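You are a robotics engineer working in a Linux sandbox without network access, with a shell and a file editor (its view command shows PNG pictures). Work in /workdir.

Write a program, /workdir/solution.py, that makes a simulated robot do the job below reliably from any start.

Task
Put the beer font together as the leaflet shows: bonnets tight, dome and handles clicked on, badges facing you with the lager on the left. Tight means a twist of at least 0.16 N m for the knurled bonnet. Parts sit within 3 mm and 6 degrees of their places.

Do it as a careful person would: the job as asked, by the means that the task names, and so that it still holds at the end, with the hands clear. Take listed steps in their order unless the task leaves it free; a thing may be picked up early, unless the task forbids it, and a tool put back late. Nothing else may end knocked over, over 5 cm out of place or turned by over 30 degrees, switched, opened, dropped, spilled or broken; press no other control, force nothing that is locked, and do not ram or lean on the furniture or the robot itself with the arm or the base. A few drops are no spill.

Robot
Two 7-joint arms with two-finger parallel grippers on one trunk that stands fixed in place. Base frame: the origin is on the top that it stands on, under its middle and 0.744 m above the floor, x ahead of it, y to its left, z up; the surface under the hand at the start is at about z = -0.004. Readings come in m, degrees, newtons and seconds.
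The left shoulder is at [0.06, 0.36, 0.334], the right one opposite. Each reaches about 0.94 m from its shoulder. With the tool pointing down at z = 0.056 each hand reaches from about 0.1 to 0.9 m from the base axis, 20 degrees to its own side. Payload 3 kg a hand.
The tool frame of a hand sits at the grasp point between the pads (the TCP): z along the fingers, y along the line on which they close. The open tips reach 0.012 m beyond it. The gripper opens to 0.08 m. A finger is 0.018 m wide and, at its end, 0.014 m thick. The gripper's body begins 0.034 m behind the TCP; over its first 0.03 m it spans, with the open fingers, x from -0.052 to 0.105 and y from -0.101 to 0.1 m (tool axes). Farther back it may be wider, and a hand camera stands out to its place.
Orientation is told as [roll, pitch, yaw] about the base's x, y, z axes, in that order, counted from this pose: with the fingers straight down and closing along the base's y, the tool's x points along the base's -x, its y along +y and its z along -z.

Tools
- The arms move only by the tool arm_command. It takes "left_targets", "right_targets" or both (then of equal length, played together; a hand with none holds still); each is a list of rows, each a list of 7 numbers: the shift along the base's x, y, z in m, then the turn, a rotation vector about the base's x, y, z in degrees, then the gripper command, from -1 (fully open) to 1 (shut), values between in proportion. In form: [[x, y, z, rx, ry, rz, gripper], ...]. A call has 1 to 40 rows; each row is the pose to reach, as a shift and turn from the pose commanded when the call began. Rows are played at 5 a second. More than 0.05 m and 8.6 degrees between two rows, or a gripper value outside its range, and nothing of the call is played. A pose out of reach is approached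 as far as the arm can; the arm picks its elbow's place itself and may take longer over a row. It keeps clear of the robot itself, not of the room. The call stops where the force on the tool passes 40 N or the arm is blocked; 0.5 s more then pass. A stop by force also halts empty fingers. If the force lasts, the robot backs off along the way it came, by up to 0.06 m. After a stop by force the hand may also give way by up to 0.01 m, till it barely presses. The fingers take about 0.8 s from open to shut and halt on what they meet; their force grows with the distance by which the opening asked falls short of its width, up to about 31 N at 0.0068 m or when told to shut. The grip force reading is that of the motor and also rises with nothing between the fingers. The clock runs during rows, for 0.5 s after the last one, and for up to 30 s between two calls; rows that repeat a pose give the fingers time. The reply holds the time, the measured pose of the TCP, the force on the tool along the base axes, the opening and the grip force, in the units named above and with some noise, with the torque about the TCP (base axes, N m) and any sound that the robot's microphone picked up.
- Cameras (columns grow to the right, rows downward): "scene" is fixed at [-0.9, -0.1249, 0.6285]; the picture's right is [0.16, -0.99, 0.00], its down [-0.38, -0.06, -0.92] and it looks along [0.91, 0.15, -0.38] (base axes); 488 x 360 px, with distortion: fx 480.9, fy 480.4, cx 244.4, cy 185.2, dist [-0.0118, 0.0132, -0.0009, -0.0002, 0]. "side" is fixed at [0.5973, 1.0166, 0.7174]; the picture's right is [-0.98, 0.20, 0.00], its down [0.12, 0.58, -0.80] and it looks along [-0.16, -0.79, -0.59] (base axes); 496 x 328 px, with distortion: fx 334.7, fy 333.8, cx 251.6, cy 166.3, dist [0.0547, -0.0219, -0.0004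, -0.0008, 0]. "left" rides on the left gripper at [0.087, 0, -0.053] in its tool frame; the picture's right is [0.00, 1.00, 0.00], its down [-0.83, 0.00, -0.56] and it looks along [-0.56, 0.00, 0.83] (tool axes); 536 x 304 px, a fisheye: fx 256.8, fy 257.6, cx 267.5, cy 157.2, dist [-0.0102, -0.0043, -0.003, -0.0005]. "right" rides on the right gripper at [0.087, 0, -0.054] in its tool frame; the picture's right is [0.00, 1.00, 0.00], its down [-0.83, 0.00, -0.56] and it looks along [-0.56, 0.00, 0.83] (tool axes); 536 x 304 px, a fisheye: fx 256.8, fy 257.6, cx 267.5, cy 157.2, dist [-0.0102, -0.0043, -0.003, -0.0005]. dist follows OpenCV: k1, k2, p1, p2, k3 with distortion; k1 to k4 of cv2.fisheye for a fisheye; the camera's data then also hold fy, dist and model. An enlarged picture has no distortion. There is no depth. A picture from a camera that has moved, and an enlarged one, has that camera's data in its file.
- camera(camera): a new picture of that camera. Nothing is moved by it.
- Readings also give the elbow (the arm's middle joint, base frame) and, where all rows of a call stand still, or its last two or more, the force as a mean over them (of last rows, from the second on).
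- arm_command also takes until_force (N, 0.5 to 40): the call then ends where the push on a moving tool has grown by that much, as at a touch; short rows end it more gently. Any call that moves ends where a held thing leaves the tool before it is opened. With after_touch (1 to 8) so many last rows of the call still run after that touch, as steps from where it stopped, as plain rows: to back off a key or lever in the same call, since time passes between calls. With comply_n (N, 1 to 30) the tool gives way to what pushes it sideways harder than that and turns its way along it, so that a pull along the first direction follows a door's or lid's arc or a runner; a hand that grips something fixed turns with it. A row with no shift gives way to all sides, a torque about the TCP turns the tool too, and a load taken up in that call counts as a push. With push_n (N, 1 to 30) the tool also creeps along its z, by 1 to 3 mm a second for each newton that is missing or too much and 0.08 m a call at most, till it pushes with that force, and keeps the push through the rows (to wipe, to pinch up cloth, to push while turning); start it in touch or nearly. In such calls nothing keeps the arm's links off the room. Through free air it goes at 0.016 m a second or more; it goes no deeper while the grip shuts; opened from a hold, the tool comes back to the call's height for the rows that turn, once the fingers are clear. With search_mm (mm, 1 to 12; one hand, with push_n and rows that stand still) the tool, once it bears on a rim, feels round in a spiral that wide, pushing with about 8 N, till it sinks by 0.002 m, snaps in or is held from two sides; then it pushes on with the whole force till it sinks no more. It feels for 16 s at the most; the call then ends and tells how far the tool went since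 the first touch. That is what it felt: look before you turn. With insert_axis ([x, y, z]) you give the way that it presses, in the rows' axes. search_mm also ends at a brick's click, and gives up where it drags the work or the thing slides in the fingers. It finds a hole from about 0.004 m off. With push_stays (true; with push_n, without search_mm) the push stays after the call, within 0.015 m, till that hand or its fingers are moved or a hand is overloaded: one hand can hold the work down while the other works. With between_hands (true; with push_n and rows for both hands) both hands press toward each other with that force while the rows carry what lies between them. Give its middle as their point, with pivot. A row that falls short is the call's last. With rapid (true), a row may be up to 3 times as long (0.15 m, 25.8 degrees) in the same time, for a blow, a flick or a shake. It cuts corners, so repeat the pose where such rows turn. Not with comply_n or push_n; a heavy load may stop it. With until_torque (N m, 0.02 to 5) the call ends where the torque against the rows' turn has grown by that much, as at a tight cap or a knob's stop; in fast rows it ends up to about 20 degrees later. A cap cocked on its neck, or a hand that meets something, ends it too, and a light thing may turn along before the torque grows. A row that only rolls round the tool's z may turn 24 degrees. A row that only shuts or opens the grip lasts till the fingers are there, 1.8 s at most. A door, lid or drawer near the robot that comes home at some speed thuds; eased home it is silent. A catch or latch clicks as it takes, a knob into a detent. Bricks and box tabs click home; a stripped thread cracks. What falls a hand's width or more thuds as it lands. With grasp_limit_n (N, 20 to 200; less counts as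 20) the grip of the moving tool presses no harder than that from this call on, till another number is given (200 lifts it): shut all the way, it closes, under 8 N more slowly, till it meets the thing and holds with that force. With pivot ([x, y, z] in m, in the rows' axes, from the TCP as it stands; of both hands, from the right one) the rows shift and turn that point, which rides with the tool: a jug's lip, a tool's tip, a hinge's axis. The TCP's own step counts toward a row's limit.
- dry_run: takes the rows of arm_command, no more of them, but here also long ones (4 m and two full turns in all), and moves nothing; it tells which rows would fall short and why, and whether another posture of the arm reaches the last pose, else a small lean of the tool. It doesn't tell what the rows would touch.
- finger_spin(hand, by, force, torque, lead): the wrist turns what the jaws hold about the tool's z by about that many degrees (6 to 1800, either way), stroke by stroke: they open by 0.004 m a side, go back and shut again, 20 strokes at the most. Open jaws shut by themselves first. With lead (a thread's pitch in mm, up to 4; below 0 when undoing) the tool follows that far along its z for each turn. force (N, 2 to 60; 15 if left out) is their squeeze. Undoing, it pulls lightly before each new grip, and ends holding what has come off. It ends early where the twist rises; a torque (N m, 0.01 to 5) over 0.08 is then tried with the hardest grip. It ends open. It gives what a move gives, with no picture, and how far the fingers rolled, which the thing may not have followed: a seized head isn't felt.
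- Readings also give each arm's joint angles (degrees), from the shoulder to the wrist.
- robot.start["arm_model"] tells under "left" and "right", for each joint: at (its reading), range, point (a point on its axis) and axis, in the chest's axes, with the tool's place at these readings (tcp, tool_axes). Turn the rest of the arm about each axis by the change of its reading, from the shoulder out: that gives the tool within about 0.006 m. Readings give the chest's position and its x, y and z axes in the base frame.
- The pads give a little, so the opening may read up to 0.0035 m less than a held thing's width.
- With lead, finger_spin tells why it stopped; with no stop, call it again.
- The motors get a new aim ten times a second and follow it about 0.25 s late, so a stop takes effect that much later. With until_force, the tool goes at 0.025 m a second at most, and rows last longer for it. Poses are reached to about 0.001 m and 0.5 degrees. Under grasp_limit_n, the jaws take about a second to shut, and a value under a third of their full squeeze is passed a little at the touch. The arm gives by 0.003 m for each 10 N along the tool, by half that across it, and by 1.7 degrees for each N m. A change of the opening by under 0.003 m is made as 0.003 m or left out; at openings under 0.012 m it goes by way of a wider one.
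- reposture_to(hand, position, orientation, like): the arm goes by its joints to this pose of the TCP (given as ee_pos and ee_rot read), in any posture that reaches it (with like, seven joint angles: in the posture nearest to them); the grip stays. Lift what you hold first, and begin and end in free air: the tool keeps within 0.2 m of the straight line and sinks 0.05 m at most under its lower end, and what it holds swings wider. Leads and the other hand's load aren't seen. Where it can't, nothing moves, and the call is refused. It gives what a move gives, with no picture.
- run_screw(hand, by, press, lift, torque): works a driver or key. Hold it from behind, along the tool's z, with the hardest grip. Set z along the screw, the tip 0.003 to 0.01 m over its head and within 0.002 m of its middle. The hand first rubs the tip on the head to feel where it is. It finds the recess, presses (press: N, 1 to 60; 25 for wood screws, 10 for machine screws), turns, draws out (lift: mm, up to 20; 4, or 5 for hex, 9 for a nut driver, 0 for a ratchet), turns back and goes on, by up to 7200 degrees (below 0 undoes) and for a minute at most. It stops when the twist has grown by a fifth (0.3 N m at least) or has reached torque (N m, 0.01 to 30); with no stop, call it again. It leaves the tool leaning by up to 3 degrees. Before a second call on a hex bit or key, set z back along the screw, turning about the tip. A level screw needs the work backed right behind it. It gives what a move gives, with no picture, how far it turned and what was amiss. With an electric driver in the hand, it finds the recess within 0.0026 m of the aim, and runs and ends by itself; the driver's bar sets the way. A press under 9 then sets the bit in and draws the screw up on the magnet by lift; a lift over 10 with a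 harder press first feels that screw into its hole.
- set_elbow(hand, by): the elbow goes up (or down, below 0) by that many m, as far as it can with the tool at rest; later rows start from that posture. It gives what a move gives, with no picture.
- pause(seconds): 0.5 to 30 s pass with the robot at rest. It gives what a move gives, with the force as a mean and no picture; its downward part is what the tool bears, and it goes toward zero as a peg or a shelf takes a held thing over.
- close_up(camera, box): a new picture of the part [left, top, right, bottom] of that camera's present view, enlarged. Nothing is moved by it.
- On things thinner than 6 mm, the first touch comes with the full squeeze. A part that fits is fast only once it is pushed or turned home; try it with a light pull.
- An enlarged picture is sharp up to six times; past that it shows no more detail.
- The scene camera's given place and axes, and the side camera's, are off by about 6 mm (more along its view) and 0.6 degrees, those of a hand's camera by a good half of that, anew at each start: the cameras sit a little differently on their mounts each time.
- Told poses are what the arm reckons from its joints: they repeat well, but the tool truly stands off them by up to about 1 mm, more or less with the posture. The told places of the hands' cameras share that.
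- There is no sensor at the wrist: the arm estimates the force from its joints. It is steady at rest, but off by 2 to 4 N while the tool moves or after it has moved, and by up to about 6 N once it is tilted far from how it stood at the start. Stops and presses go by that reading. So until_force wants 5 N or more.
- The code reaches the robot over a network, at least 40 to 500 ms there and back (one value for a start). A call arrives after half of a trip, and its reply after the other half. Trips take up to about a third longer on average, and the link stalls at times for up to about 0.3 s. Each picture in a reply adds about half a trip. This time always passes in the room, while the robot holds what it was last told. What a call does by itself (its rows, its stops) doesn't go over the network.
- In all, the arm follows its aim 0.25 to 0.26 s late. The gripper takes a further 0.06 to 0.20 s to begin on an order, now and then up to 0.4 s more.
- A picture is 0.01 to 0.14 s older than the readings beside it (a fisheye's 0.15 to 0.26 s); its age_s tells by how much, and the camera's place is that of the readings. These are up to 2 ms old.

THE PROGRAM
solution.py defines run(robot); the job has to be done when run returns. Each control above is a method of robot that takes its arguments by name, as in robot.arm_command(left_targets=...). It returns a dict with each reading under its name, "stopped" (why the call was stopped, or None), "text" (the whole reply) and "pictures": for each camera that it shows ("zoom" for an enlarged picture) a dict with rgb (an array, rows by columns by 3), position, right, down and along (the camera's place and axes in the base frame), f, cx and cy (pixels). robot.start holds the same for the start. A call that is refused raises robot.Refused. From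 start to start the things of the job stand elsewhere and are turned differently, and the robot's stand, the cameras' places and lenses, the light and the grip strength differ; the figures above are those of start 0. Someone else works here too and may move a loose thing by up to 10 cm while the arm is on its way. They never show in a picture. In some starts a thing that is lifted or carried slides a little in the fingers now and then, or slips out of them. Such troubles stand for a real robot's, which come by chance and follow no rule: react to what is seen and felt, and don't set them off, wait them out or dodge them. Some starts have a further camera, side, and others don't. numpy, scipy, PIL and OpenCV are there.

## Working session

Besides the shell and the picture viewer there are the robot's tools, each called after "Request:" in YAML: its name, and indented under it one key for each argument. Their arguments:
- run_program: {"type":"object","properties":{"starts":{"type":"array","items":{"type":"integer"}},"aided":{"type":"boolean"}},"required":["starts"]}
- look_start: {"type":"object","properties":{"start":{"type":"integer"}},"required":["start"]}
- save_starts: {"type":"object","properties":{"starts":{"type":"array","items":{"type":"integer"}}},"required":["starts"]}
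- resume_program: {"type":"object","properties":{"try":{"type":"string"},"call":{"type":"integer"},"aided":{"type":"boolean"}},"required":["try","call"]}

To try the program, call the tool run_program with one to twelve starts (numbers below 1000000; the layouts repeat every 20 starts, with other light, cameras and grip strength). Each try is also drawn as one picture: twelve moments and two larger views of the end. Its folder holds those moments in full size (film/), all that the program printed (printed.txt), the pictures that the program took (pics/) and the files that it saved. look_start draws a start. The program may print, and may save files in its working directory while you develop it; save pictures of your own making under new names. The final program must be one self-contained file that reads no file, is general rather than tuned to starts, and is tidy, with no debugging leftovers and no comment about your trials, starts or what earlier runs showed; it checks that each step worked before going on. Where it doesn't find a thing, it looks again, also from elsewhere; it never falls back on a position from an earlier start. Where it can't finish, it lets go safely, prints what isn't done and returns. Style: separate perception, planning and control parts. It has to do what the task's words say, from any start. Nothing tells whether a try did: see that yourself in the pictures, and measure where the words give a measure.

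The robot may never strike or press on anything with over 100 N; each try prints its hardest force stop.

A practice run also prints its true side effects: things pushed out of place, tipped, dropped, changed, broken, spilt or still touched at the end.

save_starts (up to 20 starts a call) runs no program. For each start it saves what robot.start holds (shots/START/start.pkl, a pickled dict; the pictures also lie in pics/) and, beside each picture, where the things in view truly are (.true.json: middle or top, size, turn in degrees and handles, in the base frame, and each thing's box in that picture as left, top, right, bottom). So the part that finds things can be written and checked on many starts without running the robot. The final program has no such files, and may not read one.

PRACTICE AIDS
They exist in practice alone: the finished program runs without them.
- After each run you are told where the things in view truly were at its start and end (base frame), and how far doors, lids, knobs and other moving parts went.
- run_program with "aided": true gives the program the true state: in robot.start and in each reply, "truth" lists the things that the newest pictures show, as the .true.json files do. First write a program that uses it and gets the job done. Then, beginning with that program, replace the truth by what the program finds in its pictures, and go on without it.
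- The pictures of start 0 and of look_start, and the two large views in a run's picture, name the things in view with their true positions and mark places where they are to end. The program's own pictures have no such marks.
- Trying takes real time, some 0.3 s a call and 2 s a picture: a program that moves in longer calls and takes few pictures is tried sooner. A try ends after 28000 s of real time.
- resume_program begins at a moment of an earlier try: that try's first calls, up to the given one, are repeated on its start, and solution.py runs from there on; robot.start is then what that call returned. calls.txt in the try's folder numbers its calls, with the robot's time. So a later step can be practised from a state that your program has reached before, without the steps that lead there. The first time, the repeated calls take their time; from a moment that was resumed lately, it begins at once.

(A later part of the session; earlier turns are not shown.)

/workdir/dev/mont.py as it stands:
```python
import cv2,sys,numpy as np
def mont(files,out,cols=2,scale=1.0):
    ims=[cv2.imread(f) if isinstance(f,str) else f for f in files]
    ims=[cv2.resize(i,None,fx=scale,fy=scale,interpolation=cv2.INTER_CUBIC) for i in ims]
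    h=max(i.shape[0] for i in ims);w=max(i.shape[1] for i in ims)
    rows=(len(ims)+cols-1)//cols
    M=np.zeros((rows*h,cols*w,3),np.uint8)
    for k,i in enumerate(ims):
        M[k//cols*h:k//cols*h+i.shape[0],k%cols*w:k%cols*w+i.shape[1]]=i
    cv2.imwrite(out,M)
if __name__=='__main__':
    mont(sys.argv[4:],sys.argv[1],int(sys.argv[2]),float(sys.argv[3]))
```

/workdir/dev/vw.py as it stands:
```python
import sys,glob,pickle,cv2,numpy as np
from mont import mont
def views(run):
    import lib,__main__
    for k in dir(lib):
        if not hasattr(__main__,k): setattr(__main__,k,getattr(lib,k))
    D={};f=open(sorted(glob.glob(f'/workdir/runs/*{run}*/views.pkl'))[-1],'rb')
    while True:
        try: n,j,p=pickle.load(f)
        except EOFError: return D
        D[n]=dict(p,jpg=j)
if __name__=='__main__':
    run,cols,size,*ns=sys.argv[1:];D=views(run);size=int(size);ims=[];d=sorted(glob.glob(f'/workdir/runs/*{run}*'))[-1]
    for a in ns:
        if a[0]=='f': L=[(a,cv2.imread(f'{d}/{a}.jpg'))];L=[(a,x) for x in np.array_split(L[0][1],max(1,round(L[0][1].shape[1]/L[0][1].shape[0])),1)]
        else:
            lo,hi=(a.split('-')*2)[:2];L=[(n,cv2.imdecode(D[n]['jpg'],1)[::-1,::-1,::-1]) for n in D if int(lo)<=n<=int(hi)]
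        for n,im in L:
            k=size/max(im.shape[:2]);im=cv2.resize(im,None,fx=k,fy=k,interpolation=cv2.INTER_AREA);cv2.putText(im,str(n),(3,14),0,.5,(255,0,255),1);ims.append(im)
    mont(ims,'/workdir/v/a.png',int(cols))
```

View /workdir/v/a.png

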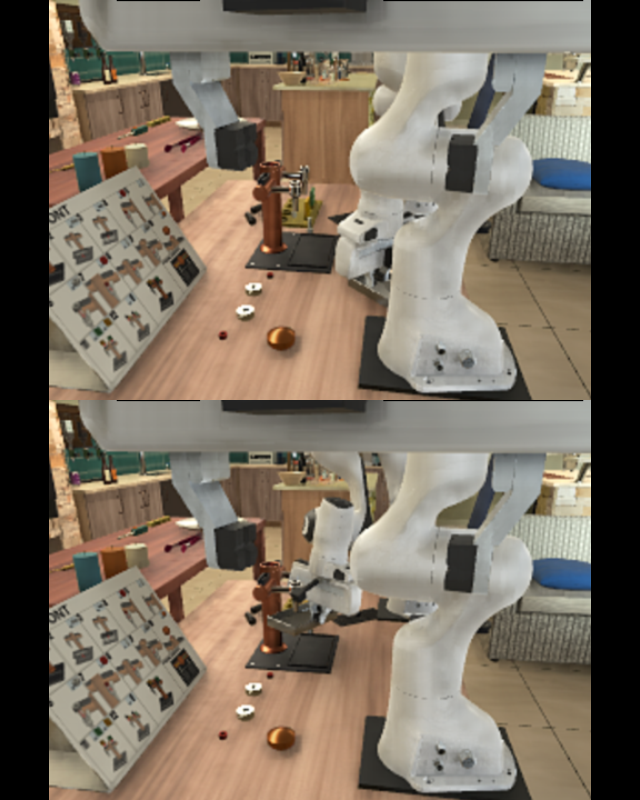

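```bash
cd /workdir; cat src/e_fit.py src/f_find.py; cd dev; python vw.py 029_start18 4 300 f2 f4 f5
```

```text
def match(thing, views, offsets, tolerance, others=(), samples=400):
    """From 0 to 1, how well the views show the thing's edges, for each offset from its place."""
    middle, radius = thing.ball()
    sums, most = np.zeros((2, len(offsets))), 1
    for view in views:
        rows = np.flatnonzero(view.contains(view.project(middle + offsets),
                                            -0.4 * radius / view.pixel_size(middle)))
        if not len(rows):
            continue
        points, along = thing.outline(view.eye, max(1.3 * tolerance, radius / 16),
                                      [*others, *view.hand])
        if len(points):
            some = np.linspace(0, len(points) - 1, min(samples, len(points))).astype(int)
            for part in np.array_split(rows, len(rows) // 4000 + 1):
                sums[:, part] += view.agreement(points[some], along[some], offsets[part], tolerance)
            most = max(most, len(some))
    return sums[0] / (sums[1] + 0.2 * most)


def grade(thing, views, tolerance, others=()):
    """From 0 to 1, how well the views show the thing's edges. Its worst side counts for more."""
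    middle, radius = thing.ball()
    sums, most = np.zeros((2, 4)), 60
    for view in views:
        if not view.shows(middle, 0.4 * radius):
            continue
        points, along = thing.outline(view.eye, radius / 20, [*others, *view.hand])
        outward = np.cross(along, points - view.eye)
        outward *= np.sign((outward * (points - middle)).sum(1))[:, None]
        across = np.cross(unit(middle - view.eye), thing.pose[:3, 1])
        sides = np.round(np.arctan2(outward @ across, outward @ thing.pose[:3, 1]) * 2 / math.pi) % 4
        for side in np.unique(sides):
            sums[:, int(side)] += view.agreement(points[sides == side], along[sides == side],
                                                 np.zeros((1, 3)), tolerance)[:, 0]
        most = max(most, len(points))
    overall = sums[0].sum() / (sums[1].sum() + most * min(0.05 * len(views), 0.5))
    return 0.6 * overall + 0.4 * ((sums[0] + 4 * overall) / (sums[1] + 4)).min()


def best_match(guesses, views, offsets, tolerance, others=(), toll=0.0):
    """The guess, shifted by one of the offsets, that the views bear out best.

    The toll is taken off the score for each metre of the shift.
    """
    scores = np.array([match(guess, views, offsets, tolerance, others) for guess in guesses])
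    guess, offset = np.unravel_index((scores - toll * length(offsets)).argmax(), scores.shape)
    return guesses[guess].at(shift(offsets[offset]) @ guesses[guess].pose)


def freedom(millimetres, degrees=0, percent=0.0, axes=DOWNWARD):
    """How far a thing may be from its guess: along and about the axes of a pose, and in size."""
    spread = np.diag([*np.broadcast_to(millimetres, 3) * MM,
                      *np.radians(np.broadcast_to(degrees, 3)), percent / 100])
    return block_diag(axes[:3, :3], axes[:3, :3], 1) @ spread


def edge_errors(thing, view, reach, others):
    """How far the thing's edges lie from those in a view.

    Returns the errors, their weights, the size of a pixel, and how the errors change with the
    thing's pose and size (7 columns) and with the camera's pose on its mount (6 columns).
    """
    points, along = view.outline(thing, thing.ball()[1] / 36, others)
    if len(points) < 4:
        return None
    planes, weight = view.edge_planes(points, along, reach)
    lever, ray, axes = points - thing.origin, points - view.eye, view.pose[:3, :3]
    return ((ray * planes).sum(1), weight, np.full(len(ray), view.pixel_size(points.mean(0))),
            np.column_stack([planes, np.cross(lever, planes), (lever * planes).sum(1)]),
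            -np.hstack([planes @ axes, np.cross(ray, planes) @ axes]))


def robust_step(errors, weight, pixel, effect, reach, state):
    """The step that best removes the errors, for unknowns that should each stay within 1 of 0."""
    step = np.zeros(len(state))
    for share in (1, 0.7, 0.5, 0.35, 0.25, 0.25):
        spread = np.maximum(share * reach, 0.6 * pixel)
        trust = 0.2 * weight / (spread * (1 + ((errors + effect @ step) / spread) ** 2)) ** 2
        step = np.linalg.solve(effect.T @ (effect * trust[:, None]) + np.eye(len(state)),
                               -effect.T @ (errors * trust) - state)
    return step


def fit(thing, views, spread, reaches, others=()):
    """The thing with its edges drawn onto those of the views, over shrinking reaches (mm)."""
    views = [view for view in views if view.shows(*thing.ball())]
    state, scale = np.zeros(7), thing.scale
    for reach in np.array(reaches) * MM:
        terms = [edge_errors(thing, view, reach, others) for view in views]
        if not any(terms):
            break
        errors, weight, pixel, effect, _ = map(np.concatenate, zip(*filter(None, terms)))
        step = robust_step(errors, weight, pixel, effect @ spread, reach, state)
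        state += step
        thing = thing.at(nudged(thing.pose, spread @ step), scale * (1 + spread[6] @ state))
    return thing


def pads_in(view):
    return Thing("pads", pad_edges(view.opening), view.tool)


def colour_cast(views):
    """The colour that the white of the fingers has in these views."""
    colours = []
    for view in views:
        beside_pads = lattice([8.8], np.array([1, -1]) * (view.opening / MM / 2 + 11.5), span(3, 1))
        pixels = view.project(apply(view.tool, beside_pads * MM))
        colours.append(sample(view.smooth, pixels[view.contains(pixels)]))
    white = 5.0 + np.median(np.vstack(colours), 0)
    return white / white.max()


def centre_camera(camera, views):
    """Sets a camera's place on its mount by where it sees its own finger pads."""
    pads = pads_in(views[0])
    offsets = lattice(span(0.01, 0.0008), span(0.01, 0.0008), span(0.015, 0.0015))
    seen = best_match([pads], views, offsets @ views[0].told[:3, :3].T, 0.0008)
    seen = fit(seen, views, freedom(3), (1, 0.5))
    camera.correction = shift((pads.origin - seen.origin) @ views[0].told[:3, :3])
    camera.cast = colour_cast(views)


def calibrate(font, font_views, pad_views, reaches):
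    """Fits the font's pose and size together with the cameras' poses on their mounts."""
    cameras = list(dict.fromkeys(view.camera for view in font_views))
    spread = block_diag(freedom(20, (0, 0, 10), 10), *[freedom(3, 0.5)[:6, :6]] * len(cameras))
    state = np.zeros(len(spread))
    for reach in np.array(reaches) * MM:
        terms = []
        for view in font_views + pad_views:
            of_font = view in font_views
            found = (edge_errors(font, view, reach, ()) if of_font
                     else edge_errors(pads_in(view), view, 0.0006, ()))
            if found:
                effect = [found[3] * of_font] + [found[4] * (c is view.camera) for c in cameras]
                terms.append((found[0], found[1] * (1 if of_font else 5), found[2],
                              np.hstack(effect) @ spread))
        step = robust_step(*map(np.concatenate, zip(*terms)), reach, state)
        state += step
        step = spread @ step
        font = font.at(nudged(font.pose, step), font.scale * (1 + step[6]))
        for camera, change in zip(cameras, step[7:].reshape(-1, 6)):
            camera.correction = camera.correction @ nudged(np.eye(4), change)
    return font


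def tint_share(views, points, colour):
    """For each point, the share of the views in which it has the colour."""
    middle = points.mean(0)
    radius = length(points - middle).max() + 0.01
    hits, seen = sum((view.tinted(points, colour) for view in views if view.shows(middle, radius)),
                     np.zeros((2, len(points))))
    return hits / (seen + np.clip(0.02 * len(views), 0.02, 0.4))


def merit(thing, views, tolerance, others):
    """From 0 to 1, how well edges and colour together bear a thing out."""
    kind = KINDS[thing.kind]
    tint = tint_share(views, thing.point(kind.probes), kind.colour).mean()
    return grade(thing, views, tolerance, others) * min(1, 0.3 + tint)


def resting(name, rest, scale):
    """A thing in one of its rests over the origin, in all the turns worth telling apart."""
    kind, (pose, period) = KINDS[name], rest
    pose = pose.copy()
    pose[:3, 3] *= scale * MM
    thing = Thing(name, kind.solids, pose, scale)
    count = math.ceil(math.radians(period) * thing.ball()[1] / (2.4 * kind.grain))
    return [thing.at(turn("z", yaw) @ pose) for yaw in np.linspace(0, period, count or 1, False)]


def sweep(name, rests, scale, views, spots, count):
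    """So many of the likeliest guesses for a thing that rests on one of the spots."""
    kind, scores, guesses = KINDS[name], [], []
    for rest in rests:
        turns = resting(name, rest, scale)
        probes = np.array([guess.point(kind.probes) for guess in turns])
        height = probes[:, 0].mean(0)
        likely = spots[tint_share(views, spots + height, kind.colour) > 0.34]
        if kind.hollow and rest is kind.rests[0] and len(likely):
            likely = likely[tint_share(views, likely + height * UP, HOLE) > 0.34]
        cells = np.floor(likely[:, :2] / (0.12 if height[2] > 0.018 else 0.4)) @ [1, 100]
        for cell in np.unique(cells):
            here = likely[cells == cell]
            middle = here.mean(0)
            table = np.array([match(guess.at(shift(middle) @ guess.pose), views, here - middle,
                                    kind.grain, samples=32) for guess in turns])
            top = np.argsort(-table.max(0))[:1500]
            here, best, best_turn = here[top], table.max(0)[top], table.argmax(0)[top]
            points = here[:, None] + probes[best_turn]
            tint = tint_share(views, points.reshape(-1, 3), kind.colour).reshape(len(top), -1)
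            best *= 0.2 + tint.mean(1)
            for _ in range(count):
                index = best.argmax()
                guess = turns[best_turn[index]]
                scores.append(best[index])
                guesses.append(guess.at(shift(here[index]) @ guess.pose))
                best[length(here - here[index]) < 5 * kind.grain] = -1
    return [guesses[index] for index in np.argsort(scores)[::-1][:count] if scores[index] > 0]


def is_round(thing):
    return isinstance(thing.solids[0], Lathe)


def is_lying(thing):
    return abs(thing.axis[2]) < 0.6


def spun(thing, axis, degrees):
    """The thing turned about an axis through its middle."""
    middle = thing.ball()[0]
    return thing.at(shift(middle) @ turn(axis, degrees) @ shift(-middle) @ thing.pose)


def framing(thing, margin):
    """Balls that between them hold a thing and a margin, each small enough for one picture."""
    middle, radius = thing.ball()
    if radius < 0.06:
        return [(middle, radius + margin)]
    return [(middle + along * radius * thing.pose[:3, 1], 0.55 * radius + margin)
            for along in (-0.55, 0.55)]


def home_in(thing, views, reach, finest, others, height=0.0):
    """Searches about a resting thing's place, from coarse to fine, then fits it to the views."""
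    axes = [UP, thing.pose[:3, 1]] if is_lying(thing) else [UP] * (not is_round(thing))
    tolerance = reach / 6
    offsets = lattice(span(reach, tolerance), span(reach, tolerance), span(height, 0.003))
    while True:
        angle = math.degrees(2 * tolerance / thing.ball()[1])
        guesses = [thing] + [spun(thing, axis, sign * angle) for axis in axes for sign in (1, -1)]
        thing = best_match(guesses, views, offsets, tolerance, others)
        if tolerance < finest * MM:
            break
        tolerance *= 0.6
        near = span(4 * tolerance, 0.8 * tolerance)
        offsets = lattice(near, near, span(min(height, tolerance), tolerance))
    tilt = 10 if is_lying(thing) else 1
    return fit(thing, views, freedom((5, 5, 2), (tilt, tilt, 10)),
               np.array([2.2, 1.6, 1, 1]) * finest, others)


def settle(guess, views, reach, finest, others, height=0.0):
    """Homes in on a guess, a lying one both ways round. Returns its merit and the fit."""
    fits = [home_in(spun(guess, UP, way), views, reach, finest, others, height)
            for way in ((0, 180) if is_lying(guess) else (0,))]
    return max(((merit(thing, views, 0.7 * finest * MM, others), thing) for thing in fits),
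               key=lambda pair: pair[0])


def find_from_near(part, views, others):
    """A resting part as close views show it, with its grade. The later views must agree alone.

    Of fits that are about as good, it takes the one that has the part nearest to where it was.
    """
    fits = [home_in(part, views, 0.003, 0.4, others)]
    fits += [settle(part.at(shift(rise * UP) @ part.pose), views, 4 * KINDS[part.kind].grain, 0.4,
                    others)[1] for rise in span(0.005, 0.0025)]
    tolerances = np.array([1, 2, 4]) * (0.0003 + 0.003 * part.ball()[1])
    grades = np.array([[[grade(seen, some, tolerance, others) for tolerance in tolerances]
                        for some in (views, views[len(views) // 2:])] for seen in fits]).min(1)
    moved = length(np.array([seen.ball()[0] for seen in fits]) - part.ball()[0])
    best = (grades.mean(1) - 10 * np.minimum(moved, 0.008)).argmax()
    return grades[best, 0], fits[best]


def find_in_hand(held, views):
    """A held part as the hand's own camera shows it, with its grade.

    It may have slid or swung between the pads, and the grid may have turned about its knob.
    """
    tool = views[0].tool
    if held.kind == "seal":
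        held = Thing("seal", seal_shape((views[0].opening / MM + PAD_GIVE) / held.scale),
                     held.pose, held.scale)
    steady = fit(held, views, freedom((0.4, 1, 0.7), (2, 0.3, 2), 1.5, tool), (2, 1.2, 0.7, 0.4))
    offsets = np.outer(np.arange(-8, 17) * MM, tool[:3, 2])
    slid, tolerance = held, max(0.7, 20 * held.ball()[1])
    for pivot in [held.pose @ turn("x", 90)] * (held.kind == "grid") + [tool]:
        guesses = [slid.at(pivot @ turn("y", angle) @ inverse(pivot) @ slid.pose)
                   for angle in span(24, 3)]
        slid = best_match(guesses, views, offsets, tolerance * MM, toll=5)
    slid = fit(slid, views, freedom((0.6, 1, 1), 2, 1.5, tool),
               (2 * tolerance, 1.2 * tolerance, 0.7, 0.4))
    grades = [grade(thing, views, 0.0004) for thing in (steady, slid)]
    return (grades[1], slid) if grades[1] > grades[0] + 0.08 else (grades[0], steady)


def find_seated(part, views, others):
    """A part as it sits at or over its seat, with its grade."""
    offsets = lattice(span(0.004, 0.001), span(0.004, 0.001), np.arange(-2, 26) * MM)
    fits = [fit(guess, views, freedom(2, 4), (2, 1.2, 0.7, 0.4), others)
            for guess in (part, best_match([part], views, offsets, 0.0008, others))]
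    grades = [grade(thing, views, 0.0004, others) for thing in fits]
    return (grades[1], fits[1]) if grades[1] > grades[0] + 0.08 else (grades[0], fits[0])


def shows_seal(views, font, seat):
    """Whether the red of a seal shows in the mouth of a tap."""
    mouth = font.point(lattice(seat[0] + span(6, 1.5), seat[1] + span(6, 1.5), [TAP_TOP]))
    return tint_share(views, mouth, RED).mean() > 0.08


def find_font(views):
    """A first guess at the font, from its dark plate and then from its whole outline."""
    spots = lattice(np.arange(0, 0.75, 0.008), span(0.5, 0.008), [-0.005])
    guesses = [Thing("font", font_shape(), plate.pose @ turn("z", yaw + more)
                     @ shift(0.06 * scale, 0, 0), scale)
               for plate in sweep("plate", KINDS["plate"].rests, 1.0, views, spots, 2)
               for yaw, more, scale in lattice(range(0, 360, 90), (-2, 2), (0.96, 1.04))]
    near = span(0.016, 0.004)
    return best_match(guesses, views, lattice(near, near, span(0.008, 0.008)), 0.005)


def find_rack(font, views):
    guess = Thing("rack", rack_shape(), font.pose, font.scale)
    offsets = lattice(span(0.1, 0.004), span(0.1, 0.004) - 0.27, [0]) @ font.pose[:3, :3].T
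    return fit(best_match([guess], views, offsets, 0.003), views, freedom((5, 5, 0), (0, 0, 5)),
               (4, 3, 1.5))


def find_leaflet(font, views):
    """The leaflet, which faces much as the font does, or None."""
    spots = font.origin + lattice(span(0.35, 0.008), span(0.6, 0.008), [0])

    def paper(axes, drawn):
        points = spots[:, None] + np.array(drawn) * MM @ axes.T
        return tint_share(views, points.reshape(-1, 3), PAPER).reshape(len(spots), -1).mean(1)

    face, front = (lattice(xs, span(150, 75), [0]) for xs in ((10, 50, 100), [-30]))
    spots = spots[np.argsort(paper(font.pose[:3, :3], front) - paper(font.pose[:3, :3], face))[:400]]
    best, leaflet = 0.25, None
    for yaw, scale in lattice(span(9, 3), (0.95, 1.0, 1.05, 1.1)):
        guess = Thing("leaflet", leaflet_shape(), font.pose @ turn("z", yaw), scale)
        axes = guess.pose[:3, :3] * scale
        ends = paper(axes, lattice((4, 10), (-192, 192), [0])) - paper(axes, [(0, -218, 0), (0, 218, 0)])
        scores = match(guess, views, spots - font.origin, 0.006) + 0.3 * ends
        if scores.max() > best:
            best, leaflet = scores.max(), guess.at(shift(spots[scores.argmax()] - font.origin) @ guess.pose)
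    return leaflet and fit(leaflet, views, freedom((10, 10, 0), (0, 0, 3), 3), (8, 6, 4, 3))


class Scene:
    """Where everything is believed to be."""

    def __init__(self, font, views):
        self.font = font
        self.stand = Thing("stand", stand_shape(), np.eye(4))
        self.beyond = Thing("beyond", [Block((330, 900), (-900, 900), (0, 270))], font.pose)
        self.loose, self.fitted, self.leaflets = [], {}, []
        self.mislaid, self.disproved = [], []
        self.mask(views)
        self.rack = find_rack(font, views)
        self.leaflets = list(filter(None, [find_leaflet(font, views)]))
        self.ground = [corner for thing in (font, self.rack, *self.leaflets)
                       for corner in thing.corners()] + [(0.1, 0.4, 0), (0.1, -0.4, 0)]

    @property
    def table(self):
        return self.font.origin[2]

    def things(self, without=None):
        everything = [self.font, self.rack, self.stand, self.beyond, *self.leaflets,
                      *self.fitted.values(), *self.loose]
        return [thing for thing in everything if thing is not without]

    def disprove(self, part):
        """Notes that a part is to be sought anew, and that its place has misled once."""
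        self.disproved.append(part)
        self.mislaid.append(part)

    def font_near(self, seat, views):
        """The font, placed by what close views show of it and its fittings around a seat."""
        fittings = [placed(solid, shift(step.seat)) for step, part in self.fitted.items()
                    if step.kind in ("piston", "bonnet") and step.seat != seat
                    for solid in part.solids]
        solids = [solid for solid in self.font.solids + fittings
                  if solid.distance(apply(solid.into, [seat]))[0] < 120]
        others = [part for step, part in self.fitted.items()
                  if step.kind not in ("seal", "piston", "bonnet") or step.seat == seat]
        seen = fit(Thing("font", solids, self.font.pose, self.font.scale), views,
                   freedom(1.5, 0.05), (2.5, 1.5, 0.8, 0.5), others)
        return self.font.at(seen.pose)

    def near(self, thing, views):
        """The things that may hide some of this one in the views."""
        middle, radius = thing.ball()
        eyes = np.unique([view.eye.round(2) for view in views], axis=0)
        sight = np.linspace(middle, eyes, 30).reshape(-1, 3)
        return [other for other in self.things(thing)
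                if other.distance(sight).min() < radius]

    def mask(self, views):
        """Leaves the tall fixed things out of views of the table."""
        tall = [Thing(thing.kind, [solid for solid in thing.solids
                                   if apply(solid.pose, solid.corners())[:, 2].max() > 20],
                      thing.pose, thing.scale) for thing in (self.font, self.stand)]
        aloft = [part for part in self.fitted.values() if part.origin[2] > self.table + 0.1]
        for view in views:
            view.clear[:] = 1
            view.cover([*tall, *aloft, *self.leaflets, *view.hand])

    def within(self, spots):
        """Those spots that lie amid things seen to stand on the table, and so on the table."""
        hull = cv2.convexHull(np.array(self.ground)[:, :2].astype(np.float32))
        return spots[[cv2.pointPolygonTest(hull, tuple(spot[:2]), True) > 0.02 for spot in spots]]

    def beside(self, part, distance):
        """The loose parts of other kinds that come so near to this one, the nearest first."""
        gaps = {other: part.distance(other.surface(0.005)).min() for other in self.loose
                if other.kind != part.kind}
        return sorted((other for other in gaps if gaps[other] < distance), key=gaps.get)

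    def spots(self, grain, around=None, radius=0.0):
        """Places on which a loose thing may rest, all over the table or around a point."""
        step = 1.25 * grain
        if around is None:
            spots = lattice(np.arange(-0.28, 0.8, step), span(0.7, step), [self.table])
        else:
            spots = lattice(around[0] + span(radius, step), around[1] + span(radius, step),
                            [self.table])
        spots = spots[self.beyond.distance(spots) > 0.001]
        tops = {"font": PLATE_TOP, "rack": RACK_TOP, "tray": 2, "grid": 3.5}
        for base in self.things():
            if base.kind in tops:
                on = base.solids[0].distance(base.drawn(spots) * [1, 1, 0]) < 1
                spots[on, 2] = base.point(0, 0, tops[base.kind])[2]
        return spots

    def facing(self, badge):
        return badge if badge.pose[:3, 0] @ self.font.pose[:3, 0] > 0 else spun(badge, badge.axis, 180)

    def seek(self, name, views, count, spots, any_rest=False):
        """Up to so many things of a kind that the views show, with their merits, the best first."""
        kind, found = KINDS[name], []
        rests = kind.rests if any_rest else kind.rests[:kind.usual]
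        taken = self.things()
        for thing in taken:
            if thing.kind in (name, "grid") and thing in self.loose:
                spots = spots[thing.distance(spots) > 0.004]
        fits = [settle(guess, views, 3 * kind.grain, 1.3, self.near(guess, views), 0.003)
                for guess in sweep(name, rests, self.font.scale, views, spots, 3 + 3 * count)]
        fits = [(score * 0.75 ** sum(length(ghost.ball()[0] - thing.ball()[0]) < 0.015
                                     for ghost in self.disproved), thing) for score, thing in fits]
        for score, thing in sorted(fits, key=lambda pair: -pair[0]):
            core = thing.point(kind.probes)
            if all((other.distance(core) < 0.0005).mean() < 0.4
                   and length(other.ball()[0] - thing.ball()[0]) > 0.01 for other in taken):
                found.append((score, self.facing(thing) if name.endswith("badge") else thing))
                taken.append(thing)
        return found[:count]
```

View /workdir/v/a.png

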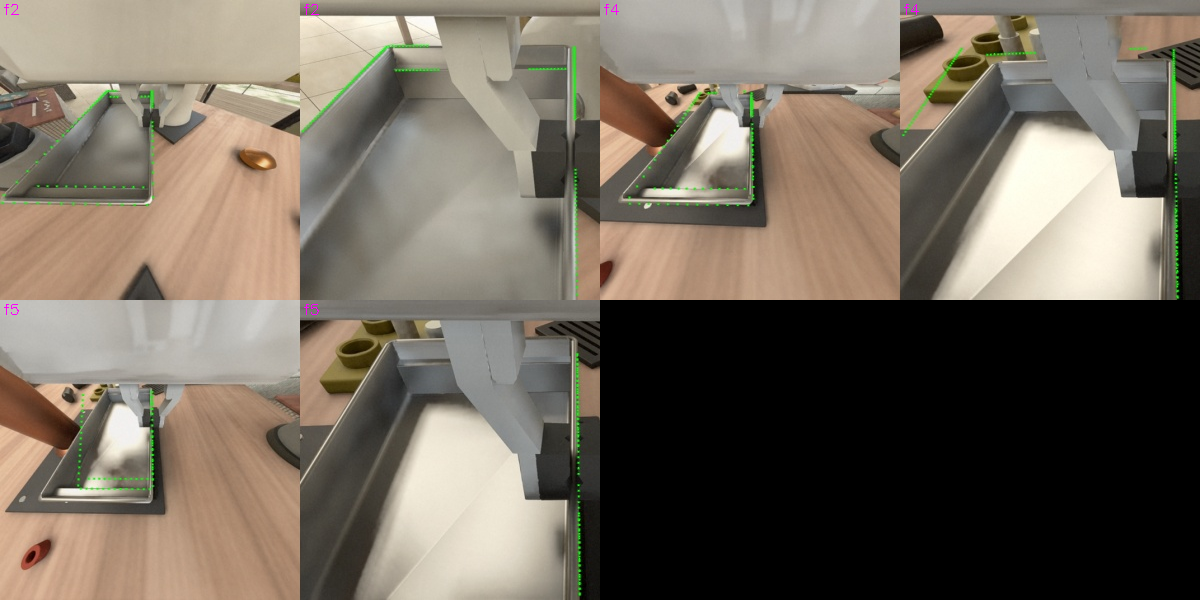

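```bash
cd /workdir; cat dev/rl.py dev/t25.py; cat src/c_parts.py src/d_view.py; ls runs
```

```text
"loads views and scenes saved by a run"
from lib import *
import vw,functools
@functools.lru_cache(None)
def allviews(run): return vw.views(run)
def rundir(run): return sorted(glob.glob(f'/workdir/runs/{run}*'))[-1]
def mk(run,p):
    c=Cam();c.correction=p['corr'];c.cast=p['cast'];v=unpack(dict(p,jpg=allviews(run)[p['n']]['jpg']),c);v.hand=p['more'];v.n=p['n'];return v
def fresh(*things):
    for t in things:
        if t.kind in KINDS: t.solids=KINDS[t.kind].solids
        if t.kind=='font': t.solids=font_shape()
        if t.kind=='stand': t.solids=stand_shape()
        if t.kind=='rack': t.solids=rack_shape()
def seekdata(run,name):
    allviews(run);P,S=pickle.load(open(f'{rundir(run)}/{name}.pkl','rb'));fresh(*S.things());V=[mk(run,p) for p in P];S.mask(V);return V,S
def fits(run):
    allviews(run);f=open(f'{rundir(run)}/fits.pkl','rb')
    while True:
        try: k,who,g,th,P,oth=pickle.load(f)
        except EOFError: return
        fresh(g,th,*oth);yield k,who,g,th,P,oth
def colours(v,pts):
    px=v.project(pts);r,g,b=((5.0+sample(v.smooth,px))/v.camera.cast).T
    return np.stack([np.log(r/g),np.log(g/b),np.maximum(r,g)/v.light],1)[v.seen(px)>.9]
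class FakeRobot:
    def __init__(s,start): s.start=start
def state(run,n):
    import __main__,lib
    for k in dir(lib):
        if not hasattr(__main__,k): setattr(__main__,k,getattr(lib,k))
    scene,arms,title,start=pickle.load(open(f'{rundir(run)}/state{n}.pkl','rb'));fresh(*scene.things())
    job=Job(FakeRobot(start));job.rig.planner.scene=scene
    for a,x in zip(job.rig.arms,arms): a.camera.correction,a.camera.cast,a.parked,a.opening,a.load=x
    return job
def zoom(v,th,p,r,size=330,others=()):
    m=th.point(*p);c=v.project(m);k=size/(2*r/v.pixel_size(m));M=np.array([[k,0,size/2-k*c[0]],[0,k,size/2-k*c[1]]])
    im=cv2.warpAffine((255*(v.rgb[...,::-1]/255.)**0.8).astype(np.uint8),M,(size,size),flags=cv2.INTER_CUBIC)
    P,_=v.outline(th,r/10,others)
    for u,w in (v.project(P)-c)*k+size/2: cv2.circle(im,(int(u*16),int(w*16)),12,(0,255,0),-1,cv2.LINE_AA,4)
    return im[::-1,::-1]
def truth(run,n=60):
    "truth at the last call up to n, merged"
    T=None
    for l in open(f'{rundir(run)}/truth.txt'):
        k,r=l.split(' ',1)
        if int(k)>n and T: break
        r=eval(r)
        if T is None or len(r)>=len(T)-3: T=r
    return T
def first_state(run): return min(int(f.split('state')[-1][:-4]) for f in glob.glob(f'{rundir(run)}/state*.pkl'))
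@functools.lru_cache(None)
def truths(run):
    return [(int(l.split(' ',1)[0]),l.split(' ',1)[1]) for l in open(f'{rundir(run)}/truth.txt')]
def true_at(run,n,kind,near):
    for k,r in sorted(truths(run),key=lambda x:(abs(x[0]-n)))[:6]:
        c=[x for x in eval(r) if kind in x['name']]
        if c: return min(c,key=lambda x:length(x['centre']-near))
def centre(t): return t.point(t.drawn(t.corners()).min(0)/2+t.drawn(t.corners()).max(0)/2)
RUNS=sorted(f.split('/')[-2] for f in glob.glob('/workdir/runs/*/fits.pkl') if glob.glob(f.replace('fits.pkl','truth.txt')) and glob.glob(f.replace('fits.pkl','views.pkl')))
def cases(kind=None,who=None,runs=None):
    for run in runs or RUNS:
        try:
            for k,w,g,th,P,oth in fits(run):
                if (kind is None or g.kind in kind) and (who is None or w in who):
                    yield run,k,w,g,th,[mk(run,p) for p in P],oth,true_at(run,P[-1]['n'],g.kind,centre(th))
        except (KeyError,AttributeError,TypeError) as e: print('skip',run,repr(e))
        allviews.cache_clear()
def at_truth(t,x):
    "upright thing moved to its true place"
    p=turn('z',x['yaw']+90*(t.kind in('tray','grid')));t=t.at(p);return t.at(shift(x['centre']-centre(t))@p)
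from rl import *
import sys
np.set_printoptions(suppress=True,precision=1)
base=KINDS['grid'].solids[:2]
def slots(ys): return base+[Lines([[(-32,s*y,3.5),(32,s*y,3.5)] for s in (1,-1) for y in ys])]
M=[base,slots([16.1,44.7,73.3]),slots(16.1+9.53*np.arange(7))]
for run,k,who,g,th,V,oth,x in cases(['grid'],None,RUNS[int(sys.argv[1])::2]):
    o=[]
    for m in M:
        gg=Thing('grid',m,g.pose,g.scale)
        sc,t=find_from_near(gg,V,oth) if who=='inspect' else find_in_hand(gg,V) if who=='check_load' else find_seated(gg,V,oth)
        yaw=(np.degrees(np.arctan2(t.pose[1,1],t.pose[0,1]))-x['yaw']+90)%180-90
        o.append(f"{length(x['centre']-centre(t))*1e3:4.1f} y{yaw:3.0f} t{angle_between(t.axis,UP):2.0f} ({sc:.2f})")
    print(run[:3],run[9:],k,who[:5],len(V),'tilt',x['tilt'],' | '.join(o))

# The font stands on the origin of its drawing. Its taps point along -x, and +y is on the left.
SIDES = {"left": 1, "right": -1}
PLATE_TOP, RACK_TOP, COLUMN_TOP, SLOT_TOP, TAP_TOP = 6.2, 9.5, 234.0, 222.0, 211.7
TRAY_X, TAP_X, TAP_Y = -105.0, -75.0, 62.0


def walls(x, y, thickness, height, pose=None):
    """Four walls whose outer faces lie so far from their middle."""
    return [Block(xs, ys, (1, height), pose=pose, outlined=False) for side in (1, -1)
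            for xs, ys in (((side * (x - thickness), side * x), (-y, y)),
                           ((-x, x), (side * (y - thickness), side * y)))]


def tap_shape(pose=None):
    return Lathe([(5.5, 138), (8.4, 180), (14, 180), (14, 201.4), (12, 201.4), (12, TAP_TOP)],
                 [(12, TAP_TOP), (9.9, TAP_TOP), (14, 201.4)], pose)


def font_shape():
    solids = [Block((-165, 45), (-110, 110), (0.3, 4.5)),
              Block((-162, 42), (-107, 107), (4.5, PLATE_TOP), outlined=False),
              *walls(49, 94, 3, 11, shift(TRAY_X, 0, 0)),
              Lathe([(36, 5), (36, 10), (25, 18), (25, COLUMN_TOP)],
                    [(25, COLUMN_TOP), (21.9, COLUMN_TOP)]),
              Lathe([(17, -100), (19, -98), (19, 98), (17, 100)],
                    pose=shift(0, 0, 190) @ turn("x", 90))]
    for side in SIDES.values():
        solids += [Block((-7.6, 7.6), (side * 32.4, side * 91.6), (205, SLOT_TOP)),
                   tap_shape(shift(TAP_X, side * TAP_Y, 0)),
                   Lathe([(8, TAP_X), (8, 0)], pose=shift(0, side * TAP_Y, 190) @ turn("y", 90))]
        solids += [Lathe([(3.5, 5), (3.5, 6.4)], [(3.5, 6.4)], shift(x, side * 95, 0), False)
                   for x in (-35, 30)]
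    return solids


def rack_shape():
    solids = [Block((-60, 60), (-115, 115), (0, RACK_TOP), rim=True)]
    solids += [Block((-42, -28), (y - 29, y + 29), (RACK_TOP, 22), outlined=False)
               for y in (-50, 50)]
    solids += [Lathe([(r, RACK_TOP), (r, 17)], [(r, 17), (r - 3.7, 17)], shift(35, y, 0))
               for r, y in ((15.8, 85), (15.8, 30), (13.2, -30), (13.2, -85))]
    return solids


def leaflet_shape():
    return [Block((0, 185), (-202, 202), (0, 1)),
            Block((0, 2), (-202, 202), (0, 290), pose=turn("y", 27)),
            Block((132, 185), (-190, 190), (1, 250), outlined=False)]


def tray_shape():
    corners = np.array([(45.3, 90.5), (-45.3, 90.5), (-45.3, -90.5), (45.3, -90.5)])
    rims = [[(*a, z), (*b, z)] for a, b in zip(corners, np.roll(corners, 1, 0)) for z in (0, 22.7)]
    ledges = [[(-42, y, 16), (42, y, 16)] for y in (-81.1, 81.1)]
    return [Block((-45, 45), (-90, 90), (0, 2), outlined=False), *walls(45, 90, 2.7, 22.5),
            Lines(rims + ledges)]


def grid_shape():
    slots = [[(-32, y, 3.5), (32, y, 3.5)] for y in np.outer((1, -1), 16.1 + 9.53 * np.arange(7)).flat]
    return [Block((-41, 41), (-86, 86), (0, 3.5)), Lathe([(8, 3.5), (8, 19.6)], [(8, 19.6)]),
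            Lines(slots)]


def seal_shape(width=15.4):
    """A seal, which fingers can squeeze to a smaller width along y."""
    return [Lathe([(7.7, 0), (7.7, 9)], [(7.7, 9), (3.8, 9)], np.diag([1, width / 15.4, 1, 1]))]


class Kind:
    """What is known of a kind of thing.

    Its colour is a range each of redness, yellowness and brightness, and shows at the probes.
    It is sought in steps of grain. Each rest is a way to lie on a level top, with the turn about
    the vertical after which it looks the same; the usual rests come first. With hollow, the middle
    of its top shows dark.
    """

    def __init__(self, solids, colour, probes, grain, rests, usual=1, hollow=False):
        self.solids, self.colour, self.probes = solids, colour, np.array(probes, float)
        self.grain, self.rests, self.usual, self.hollow = grain * MM, rests, usual, hollow


def upright(period=0):
    return np.eye(4), period


def lying(radius, middle, tilt=90):
    return shift(0, 0, radius) @ turn("y", tilt) @ shift(0, 0, -middle), 180


def upturned(height, period=0):
    return shift(0, 0, height) @ turn("y", 180), period


BLACK = ((-0.25, 0.33), (-0.3, 0.38), (0, 0.55))
HOLE = ((-0.5, 1.0), (-0.5, 1.0), (0, 0.42))
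PAPER = ((-0.1, 0.1), (-0.1, 0.1), (0.6, 9))
WHITE = ((-0.15, 0.19), (-0.15, 0.21), (0.68, 9))
STEEL = ((-0.2, 0.17), (-0.2, 0.3), (0.4, 9))
RED = ((0.58, 9), (-0.7, 9), (0.3, 9))
COPPER = ((0.32, 1.3), (0, 9), (0.4, 9))
YELLOW = ((0, 0.75), (0.55, 9), (0.7, 9))
GREEN = ((-9, -0.03), (0.1, 9), (0.25, 9))
BADGE = [Block((-4, 4), (-25.9, 25.9), (0, 57.8), rim=True)]

# Things are sought in this order, so that the plainer ones keep their places from the others.
KINDS = {
    "plate": Kind([Block((-105, 105), (-110, 110), (0.3, 4.5))], BLACK,
                  lattice((0, -80, 80), (0, -80, 80), [5]), 8, [upright(90)]),
    "grid": Kind(grid_shape(), BLACK, lattice((0, -36, 36), (0, -80, 80), [3]), 6, [upright(180)]),
    "tray": Kind(tray_shape(), STEEL, lattice((0, -25, 25), (0, -65, 65), [8]), 6, [upright(180)]),
    "dome": Kind([Lathe([(20.5, 0), (20.5, 8.3), (26, 8.3), (26, 19.2), (20, 23), (11, 26.5),
                         (0, 28)], [(26, 19.2)])], COPPER,
                 lattice((0, -12, 12), (0, -12, 12), [20]), 3, [upright(), lying(26, 14), upturned(28)]),
    "lager badge": Kind(BADGE, YELLOW, lattice([0], (0, -20, 20), (50, 25)), 3,
                        [upright(180), lying(4, 29)]),
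    "cider badge": Kind(BADGE, GREEN, lattice([0], (0, -20, 20), (50, 25)), 3,
                        [upright(180), lying(4, 29)]),
    "seal": Kind(seal_shape(), RED, lattice((4, -4), (4, -4), [9]), 1.6,
                 [upright(), lying(7.7, 4.5)]),
    "bonnet": Kind([Lathe([(17, 0), (17, 14.7)], [(17, 14.7), (6.8, 14.7)])], STEEL,
                   lattice((-8.5, 8.5), (-8.5, 8.5), [13]), 2.2,
                   [upright(), lying(17, 7.4), upturned(14.7)], hollow=True),
    "piston": Kind([Lathe([(8, 0), (8, 15), (6, 15), (6, 48), (5.3, 50)], [(5.3, 50), (8, 15)])],
                   WHITE, lattice([0], [0], (25, 5, 14, 36, 46)), 2.6,
                   [upright(), lying(7.4, 25, 93.5), upturned(50)], 2),
    "handle": Kind([Lathe([(10.45, 0), (10.45, 18), (12.7, 65.4), (7.8, 71.8)], [(7.8, 71.8)])],
                   BLACK, lattice([0], [0], (36, 6, 20, 52, 65)), 2.8,
                   [upright(), lying(12.4, 36, 87), upturned(72)], 2),
}

# The hand is drawn in the tool frame.
HAND_BODY = [Block((-23, 23), (-101, 101), (-65, -34)), Block((-32, 32), (-101, 101), (-105, -65)),
             Block((-24, 24), (-90, 90), (-145, -105)), Block((-52, -23), (-18, 18), (-92, -50)),
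             Block((32, 72), (-8, 8), (-112, -75)), Block((72, 112), (-16, 16), (-98, -64)),
             Block((72, 105), (-16, 16), (-64, -48))]
PAD_MIDDLE, PAD_HALF, PAD_GIVE = 3.2, 8.8, 2.4


def finger_shape(opening):
    half = opening / MM / 2
    return [Block((-x, x), (side * (half + inner), side * (half + outer)), zs)
            for side in (1, -1)
            for x, inner, outer, zs in ((PAD_HALF, 0, 14, (-5.6, 12)), (10, 6, 20, (-16, -5.6)),
                                        (10.5, 11, 27, (-34, -16)))]


def pad_edges(opening):
    """The edges of the finger pads that the hand's own camera sees."""
    ends = np.array([[(8.8, 9.1, -5), (8.8, 9.1, 8.5)], [(8.8, 0, -5.4), (8.8, 9, -5.4)],
                     [(8.8, 0, 9.9), (8.8, 8, 9.9)], [(-8, 8.1, -5.4), (8, 8.1, -5.4)],
                     [(-8.8, 0, -5.4), (-8.8, 7, -5.4)]]) + [0, opening / MM / 2, 0]
    return [Lines(ends), Lines(ends * [1, -1, 1])]


FEET = np.array([(60, 360, 0), (60, -360, 0)])


def stand_shape():
    """The fixed parts of the robot, in the base frame: its mast and the feet of its arms."""
    solids = [Lathe([(58, -12), (58, 60), (45, 60), (45, 95)], pose=shift(-15, 0, 0)),
              Block((-140, 62), (-32, 32), (88, 120)),
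              Lathe([(27, 0), (27, 900)], pose=shift(-24, 0, 100) @ turn("y", -11))]
    for foot in map(shift, FEET):
        solids += [Block((-150, 97), (-93, 93), (-12, 1), pose=foot),
                   Block((-155, -20), (-92, 92), (0, 75), pose=foot),
                   Lathe([(82, 0), (74, 50), (60, 140), (58, 215)], pose=foot)]
    return solids


def berth_shape():
    """The room around the feet of the arms that the robot keeps its hands out of."""
    return [Lathe([(97, -12), (97, 170), (80, 190), (80, 215)], pose=shift(foot)) for foot in FEET]


# ======================================================================================
# Perception
# ======================================================================================

def sample(image, pixels):
    """The image's values at the pixels, which may be an array of any shape."""
    flat = np.ascontiguousarray(pixels, np.float32).reshape(-1, 2)
    padded = np.resize(flat, (len(flat) // 1024 + 1, 1024, 2))
    values = cv2.remap(image, padded, None, cv2.INTER_LINEAR, borderMode=cv2.BORDER_REPLICATE)
    values = values.reshape(-1, *image.shape[2:])[:len(flat)]
    return values.reshape(*pixels.shape[:-1], *image.shape[2:])


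class View:
    """An enlarged picture, which is free of distortion, with the pose of its camera."""

    def __init__(self, picture, camera, tool, opening):
        self.rgb = picture["rgb"]
        self.focal = picture["f"]
        self.centre = np.array([picture["cx"], picture["cy"]])
        self.told = shift(picture["position"])
        axes = np.column_stack([picture["right"], picture["down"], picture["along"]])
        self.told[:3, :3] = Rotation.from_matrix(axes).as_matrix()
        self.camera, self.tool, self.opening = camera, tool, opening
        self.hand = [Thing("hand", finger_shape(opening) + HAND_BODY[:1], tool)]
        self.levels, self.fields = [], {}
        self.smooth = cv2.blur(self.rgb, (3, 3))
        self.light = np.clip(np.percentile(self.smooth[::4, ::4, 0], 70), 110, 190)
        self.clear = np.ones(self.rgb.shape[:2], np.float32)

    @property
    def pose(self):
        return self.told @ self.camera.correction

    @property
    def eye(self):
        return self.pose[:3, 3]

    def project(self, points):
        pose = self.pose
        local = (points - pose[:3, 3]) @ pose[:3, :3]
        return self.centre + self.focal * local[..., :2] / np.maximum(local[..., 2:], 1e-4)

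    def rays(self, pixels):
        flat = (np.asarray(pixels, float) - self.centre) / self.focal
        return np.concatenate([flat, np.ones_like(flat[..., :1])], -1) @ self.pose[:3, :3].T

    def at_height(self, pixels, height):
        rays = self.rays(pixels)
        return self.eye + rays * ((height - self.eye[2]) / np.minimum(rays[..., 2:], -1e-3))

    def contains(self, pixels, border=3):
        size = np.array(self.rgb.shape[1::-1])
        return ((pixels >= border) & (pixels <= size - 1 - border)).all(-1)

    def shows(self, middle, radius):
        return self.contains(self.project(middle), -radius / self.pixel_size(middle))

    def cover(self, things):
        """Leaves out the parts of the picture that these things fill."""
        for thing in things:
            for solid in thing.solids:
                points = thing.point(apply(solid.pose, solid.surface(25)))
                points = points[apply(inverse(self.pose), points)[:, 2] > 0.02]
                if len(points):
                    hull = cv2.convexHull(self.project(points).astype(np.int32))
                    cv2.fillConvexPoly(self.clear, hull, 0)
        self.fields.clear()

    def seen(self, pixels):
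        return sample(self.clear, pixels) * self.contains(pixels)

    def pixel_size(self, point):
        return max(apply(inverse(self.pose), point)[2], 0.03) / self.focal

    def normals(self, points, along):
        """The unit normals, in the picture, of edges through the points."""
        step = unit(self.project(points + along * 1e-4) - self.project(points))
        return np.stack([-step[:, 1], step[:, 0]], 1)

    def level(self, index):
        """The picture halved so many times, its dark tones stretched and its colours deepened."""
        if not self.levels:
            tones = 26 * np.sqrt(self.rgb.astype(np.float32) + 20)
            hues = cv2.GaussianBlur(tones - tones.mean(2, keepdims=True), (0, 0), 1.0)
            self.levels.append(cv2.GaussianBlur(tones, (0, 0), 0.7) + 2 * hues)
        while len(self.levels) <= index:
            self.levels.append(cv2.pyrDown(self.levels[-1]))
        return self.levels[index]

    def tinted(self, points, colour):
        """For each point: whether it has a colour in that range, and whether it is seen at all."""
        pixels = self.project(points)
        seen = self.seen(pixels) > 0.9
        red, green, blue = ((5.0 + sample(self.smooth, pixels[seen])) / self.camera.cast).T
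        found = np.stack([np.log(red / green), np.log(green / blue),
                          np.maximum(red, green) / self.light], 1)
        result = np.array([seen, seen], float)
        low, high = np.transpose(colour)
        result[0, seen] = ((found > low) & (found < high)).all(1)
        return result

    def field(self, index):
        """For each pixel of a level: the doubled direction of its edge, and whether it counts."""
        if index not in self.fields:
            dx = cv2.Scharr(self.level(index), cv2.CV_32F, 1, 0, scale=1 / 32)
            dy = cv2.Scharr(self.level(index), cv2.CV_32F, 0, 1, scale=1 / 32)
            xx, yy, xy = (dx * dx).sum(2), (dy * dy).sum(2), (dx * dy).sum(2)
            energy = xx + yy
            floor = (2 * np.median(energy) + 0.5 * cv2.GaussianBlur(energy, (0, 0), 3)
                     + (self.level(index).mean(2) / 85) ** 3)
            gain = 0.8 / (energy + floor) + 0.5 / (energy + floor + 1500)
            edges = np.dstack([(xx - yy) * gain, 2 * xy * gain])
            edges -= 0.7 * cv2.GaussianBlur(edges, (0, 0), 8)  # wood grain runs one way all over
            counts = np.pad(self.clear[::2 ** index, ::2 ** index][1:-1, 1:-1], 1)[..., None]
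            self.fields[index] = np.dstack([edges * counts, counts])
        return self.fields[index]

    def agreement(self, points, along, offsets, tolerance):
        """For each offset: how much of the edges the picture bears out, and how much it shows."""
        index = int(np.clip(math.log2(tolerance / self.pixel_size(points.mean(0))) + 0.5, 0, 5))
        nx, ny = self.normals(points, along).T
        weight = length(np.cross(along, unit(points - self.eye)))
        wanted = (np.stack([nx * nx - ny * ny, 2 * nx * ny, 1 + 0 * nx]) * weight).T
        local = (apply(inverse(self.pose), points).T.astype(np.float32)[:, None]
                 + (offsets @ self.pose[:3, :3]).T.astype(np.float32)[:, :, None])
        focal, cx, cy = np.float32([self.focal, *self.centre]) / 2 ** index
        gain = focal / np.maximum(local[2], 1e-3)
        found = cv2.remap(self.field(index), local[0] * gain + cx, local[1] * gain + cy,
                          cv2.INTER_LINEAR)
        sums = np.einsum("opc,pc->co", found, wanted.astype(np.float32))
        return np.array([sums[0] + sums[1], sums[2]])

    def snap(self, points, along, reach):
        """Finds the picture's edge near each point: its pixel, its normal and a weight."""
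        reach = max(reach / self.pixel_size(points.mean(0)), 2.0)
        index = int(np.clip(math.log2(reach / 5), 0, 4))
        stride = 2 ** index
        steps = span(reach / stride + 2, 1.0)
        pixels, normals = self.project(points), self.normals(points, along)
        across = pixels[:, None] / stride + steps[:, None] * normals[:, None]
        sideways = span(2, 1.0)[:, None, None, None] * (normals[:, None, ::-1] * [1, -1])
        colours = sample(self.level(index), across + sideways).mean(0)
        slope = length(colours[:, 2:] - colours[:, :-2]) / 2
        before, here, after = slope[:, :-2], slope[:, 1:-1], slope[:, 2:]
        nearness = np.exp(-(steps[2:-2] * stride / reach) ** 2)
        merit = np.where((here >= before) & (here > after), here / (here + 15) * nearness, 0)
        pick = np.arange(len(points)), merit.argmax(1)
        before, here, after = before[pick], here[pick], after[pick]
        fine = np.clip(0.5 * (after - before) / np.maximum(2 * here - before - after, 1e-6), -1, 1)
        found = pixels + ((steps[2:-2][pick[1]] + fine) * stride)[:, None] * normals
        weight = (merit[pick] > 0) * here ** 2 / (here ** 2 + 36) * self.seen(found)
        return found, normals, weight

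    def edge_planes(self, points, along, reach):
        """The planes through the eye and the edges found near the points, with weights."""
        found, normals, weight = self.snap(points, along, reach)
        planes = np.cross(self.rays(found), self.rays(found + normals[:, ::-1] * [1, -1]))
        return unit(planes), weight

    def outline(self, thing, spacing, others=()):
        points, along = thing.outline(self.eye, spacing, [*others, *self.hand])
        inside = self.contains(self.project(points))
        return points[inside], along[inside]

002_start8
004_start8
005_start8
006_start8
007_start0
008_start1
008_start10
008_start2
008_start3
008_start4
008_start5
008_start6
008_start7
008_start8
008_start9
009_start8
010_start8
011_start9
012_start9
013_start9
014_start9
015_start9
016_start9
017_start2
018_start11
018_start12
019_start11
020_start12
021_start12
022_start11
023_start12
024_start12
025_start12
026_start13
026_start14
026_start15
029_start16
029_start17
029_start18
```

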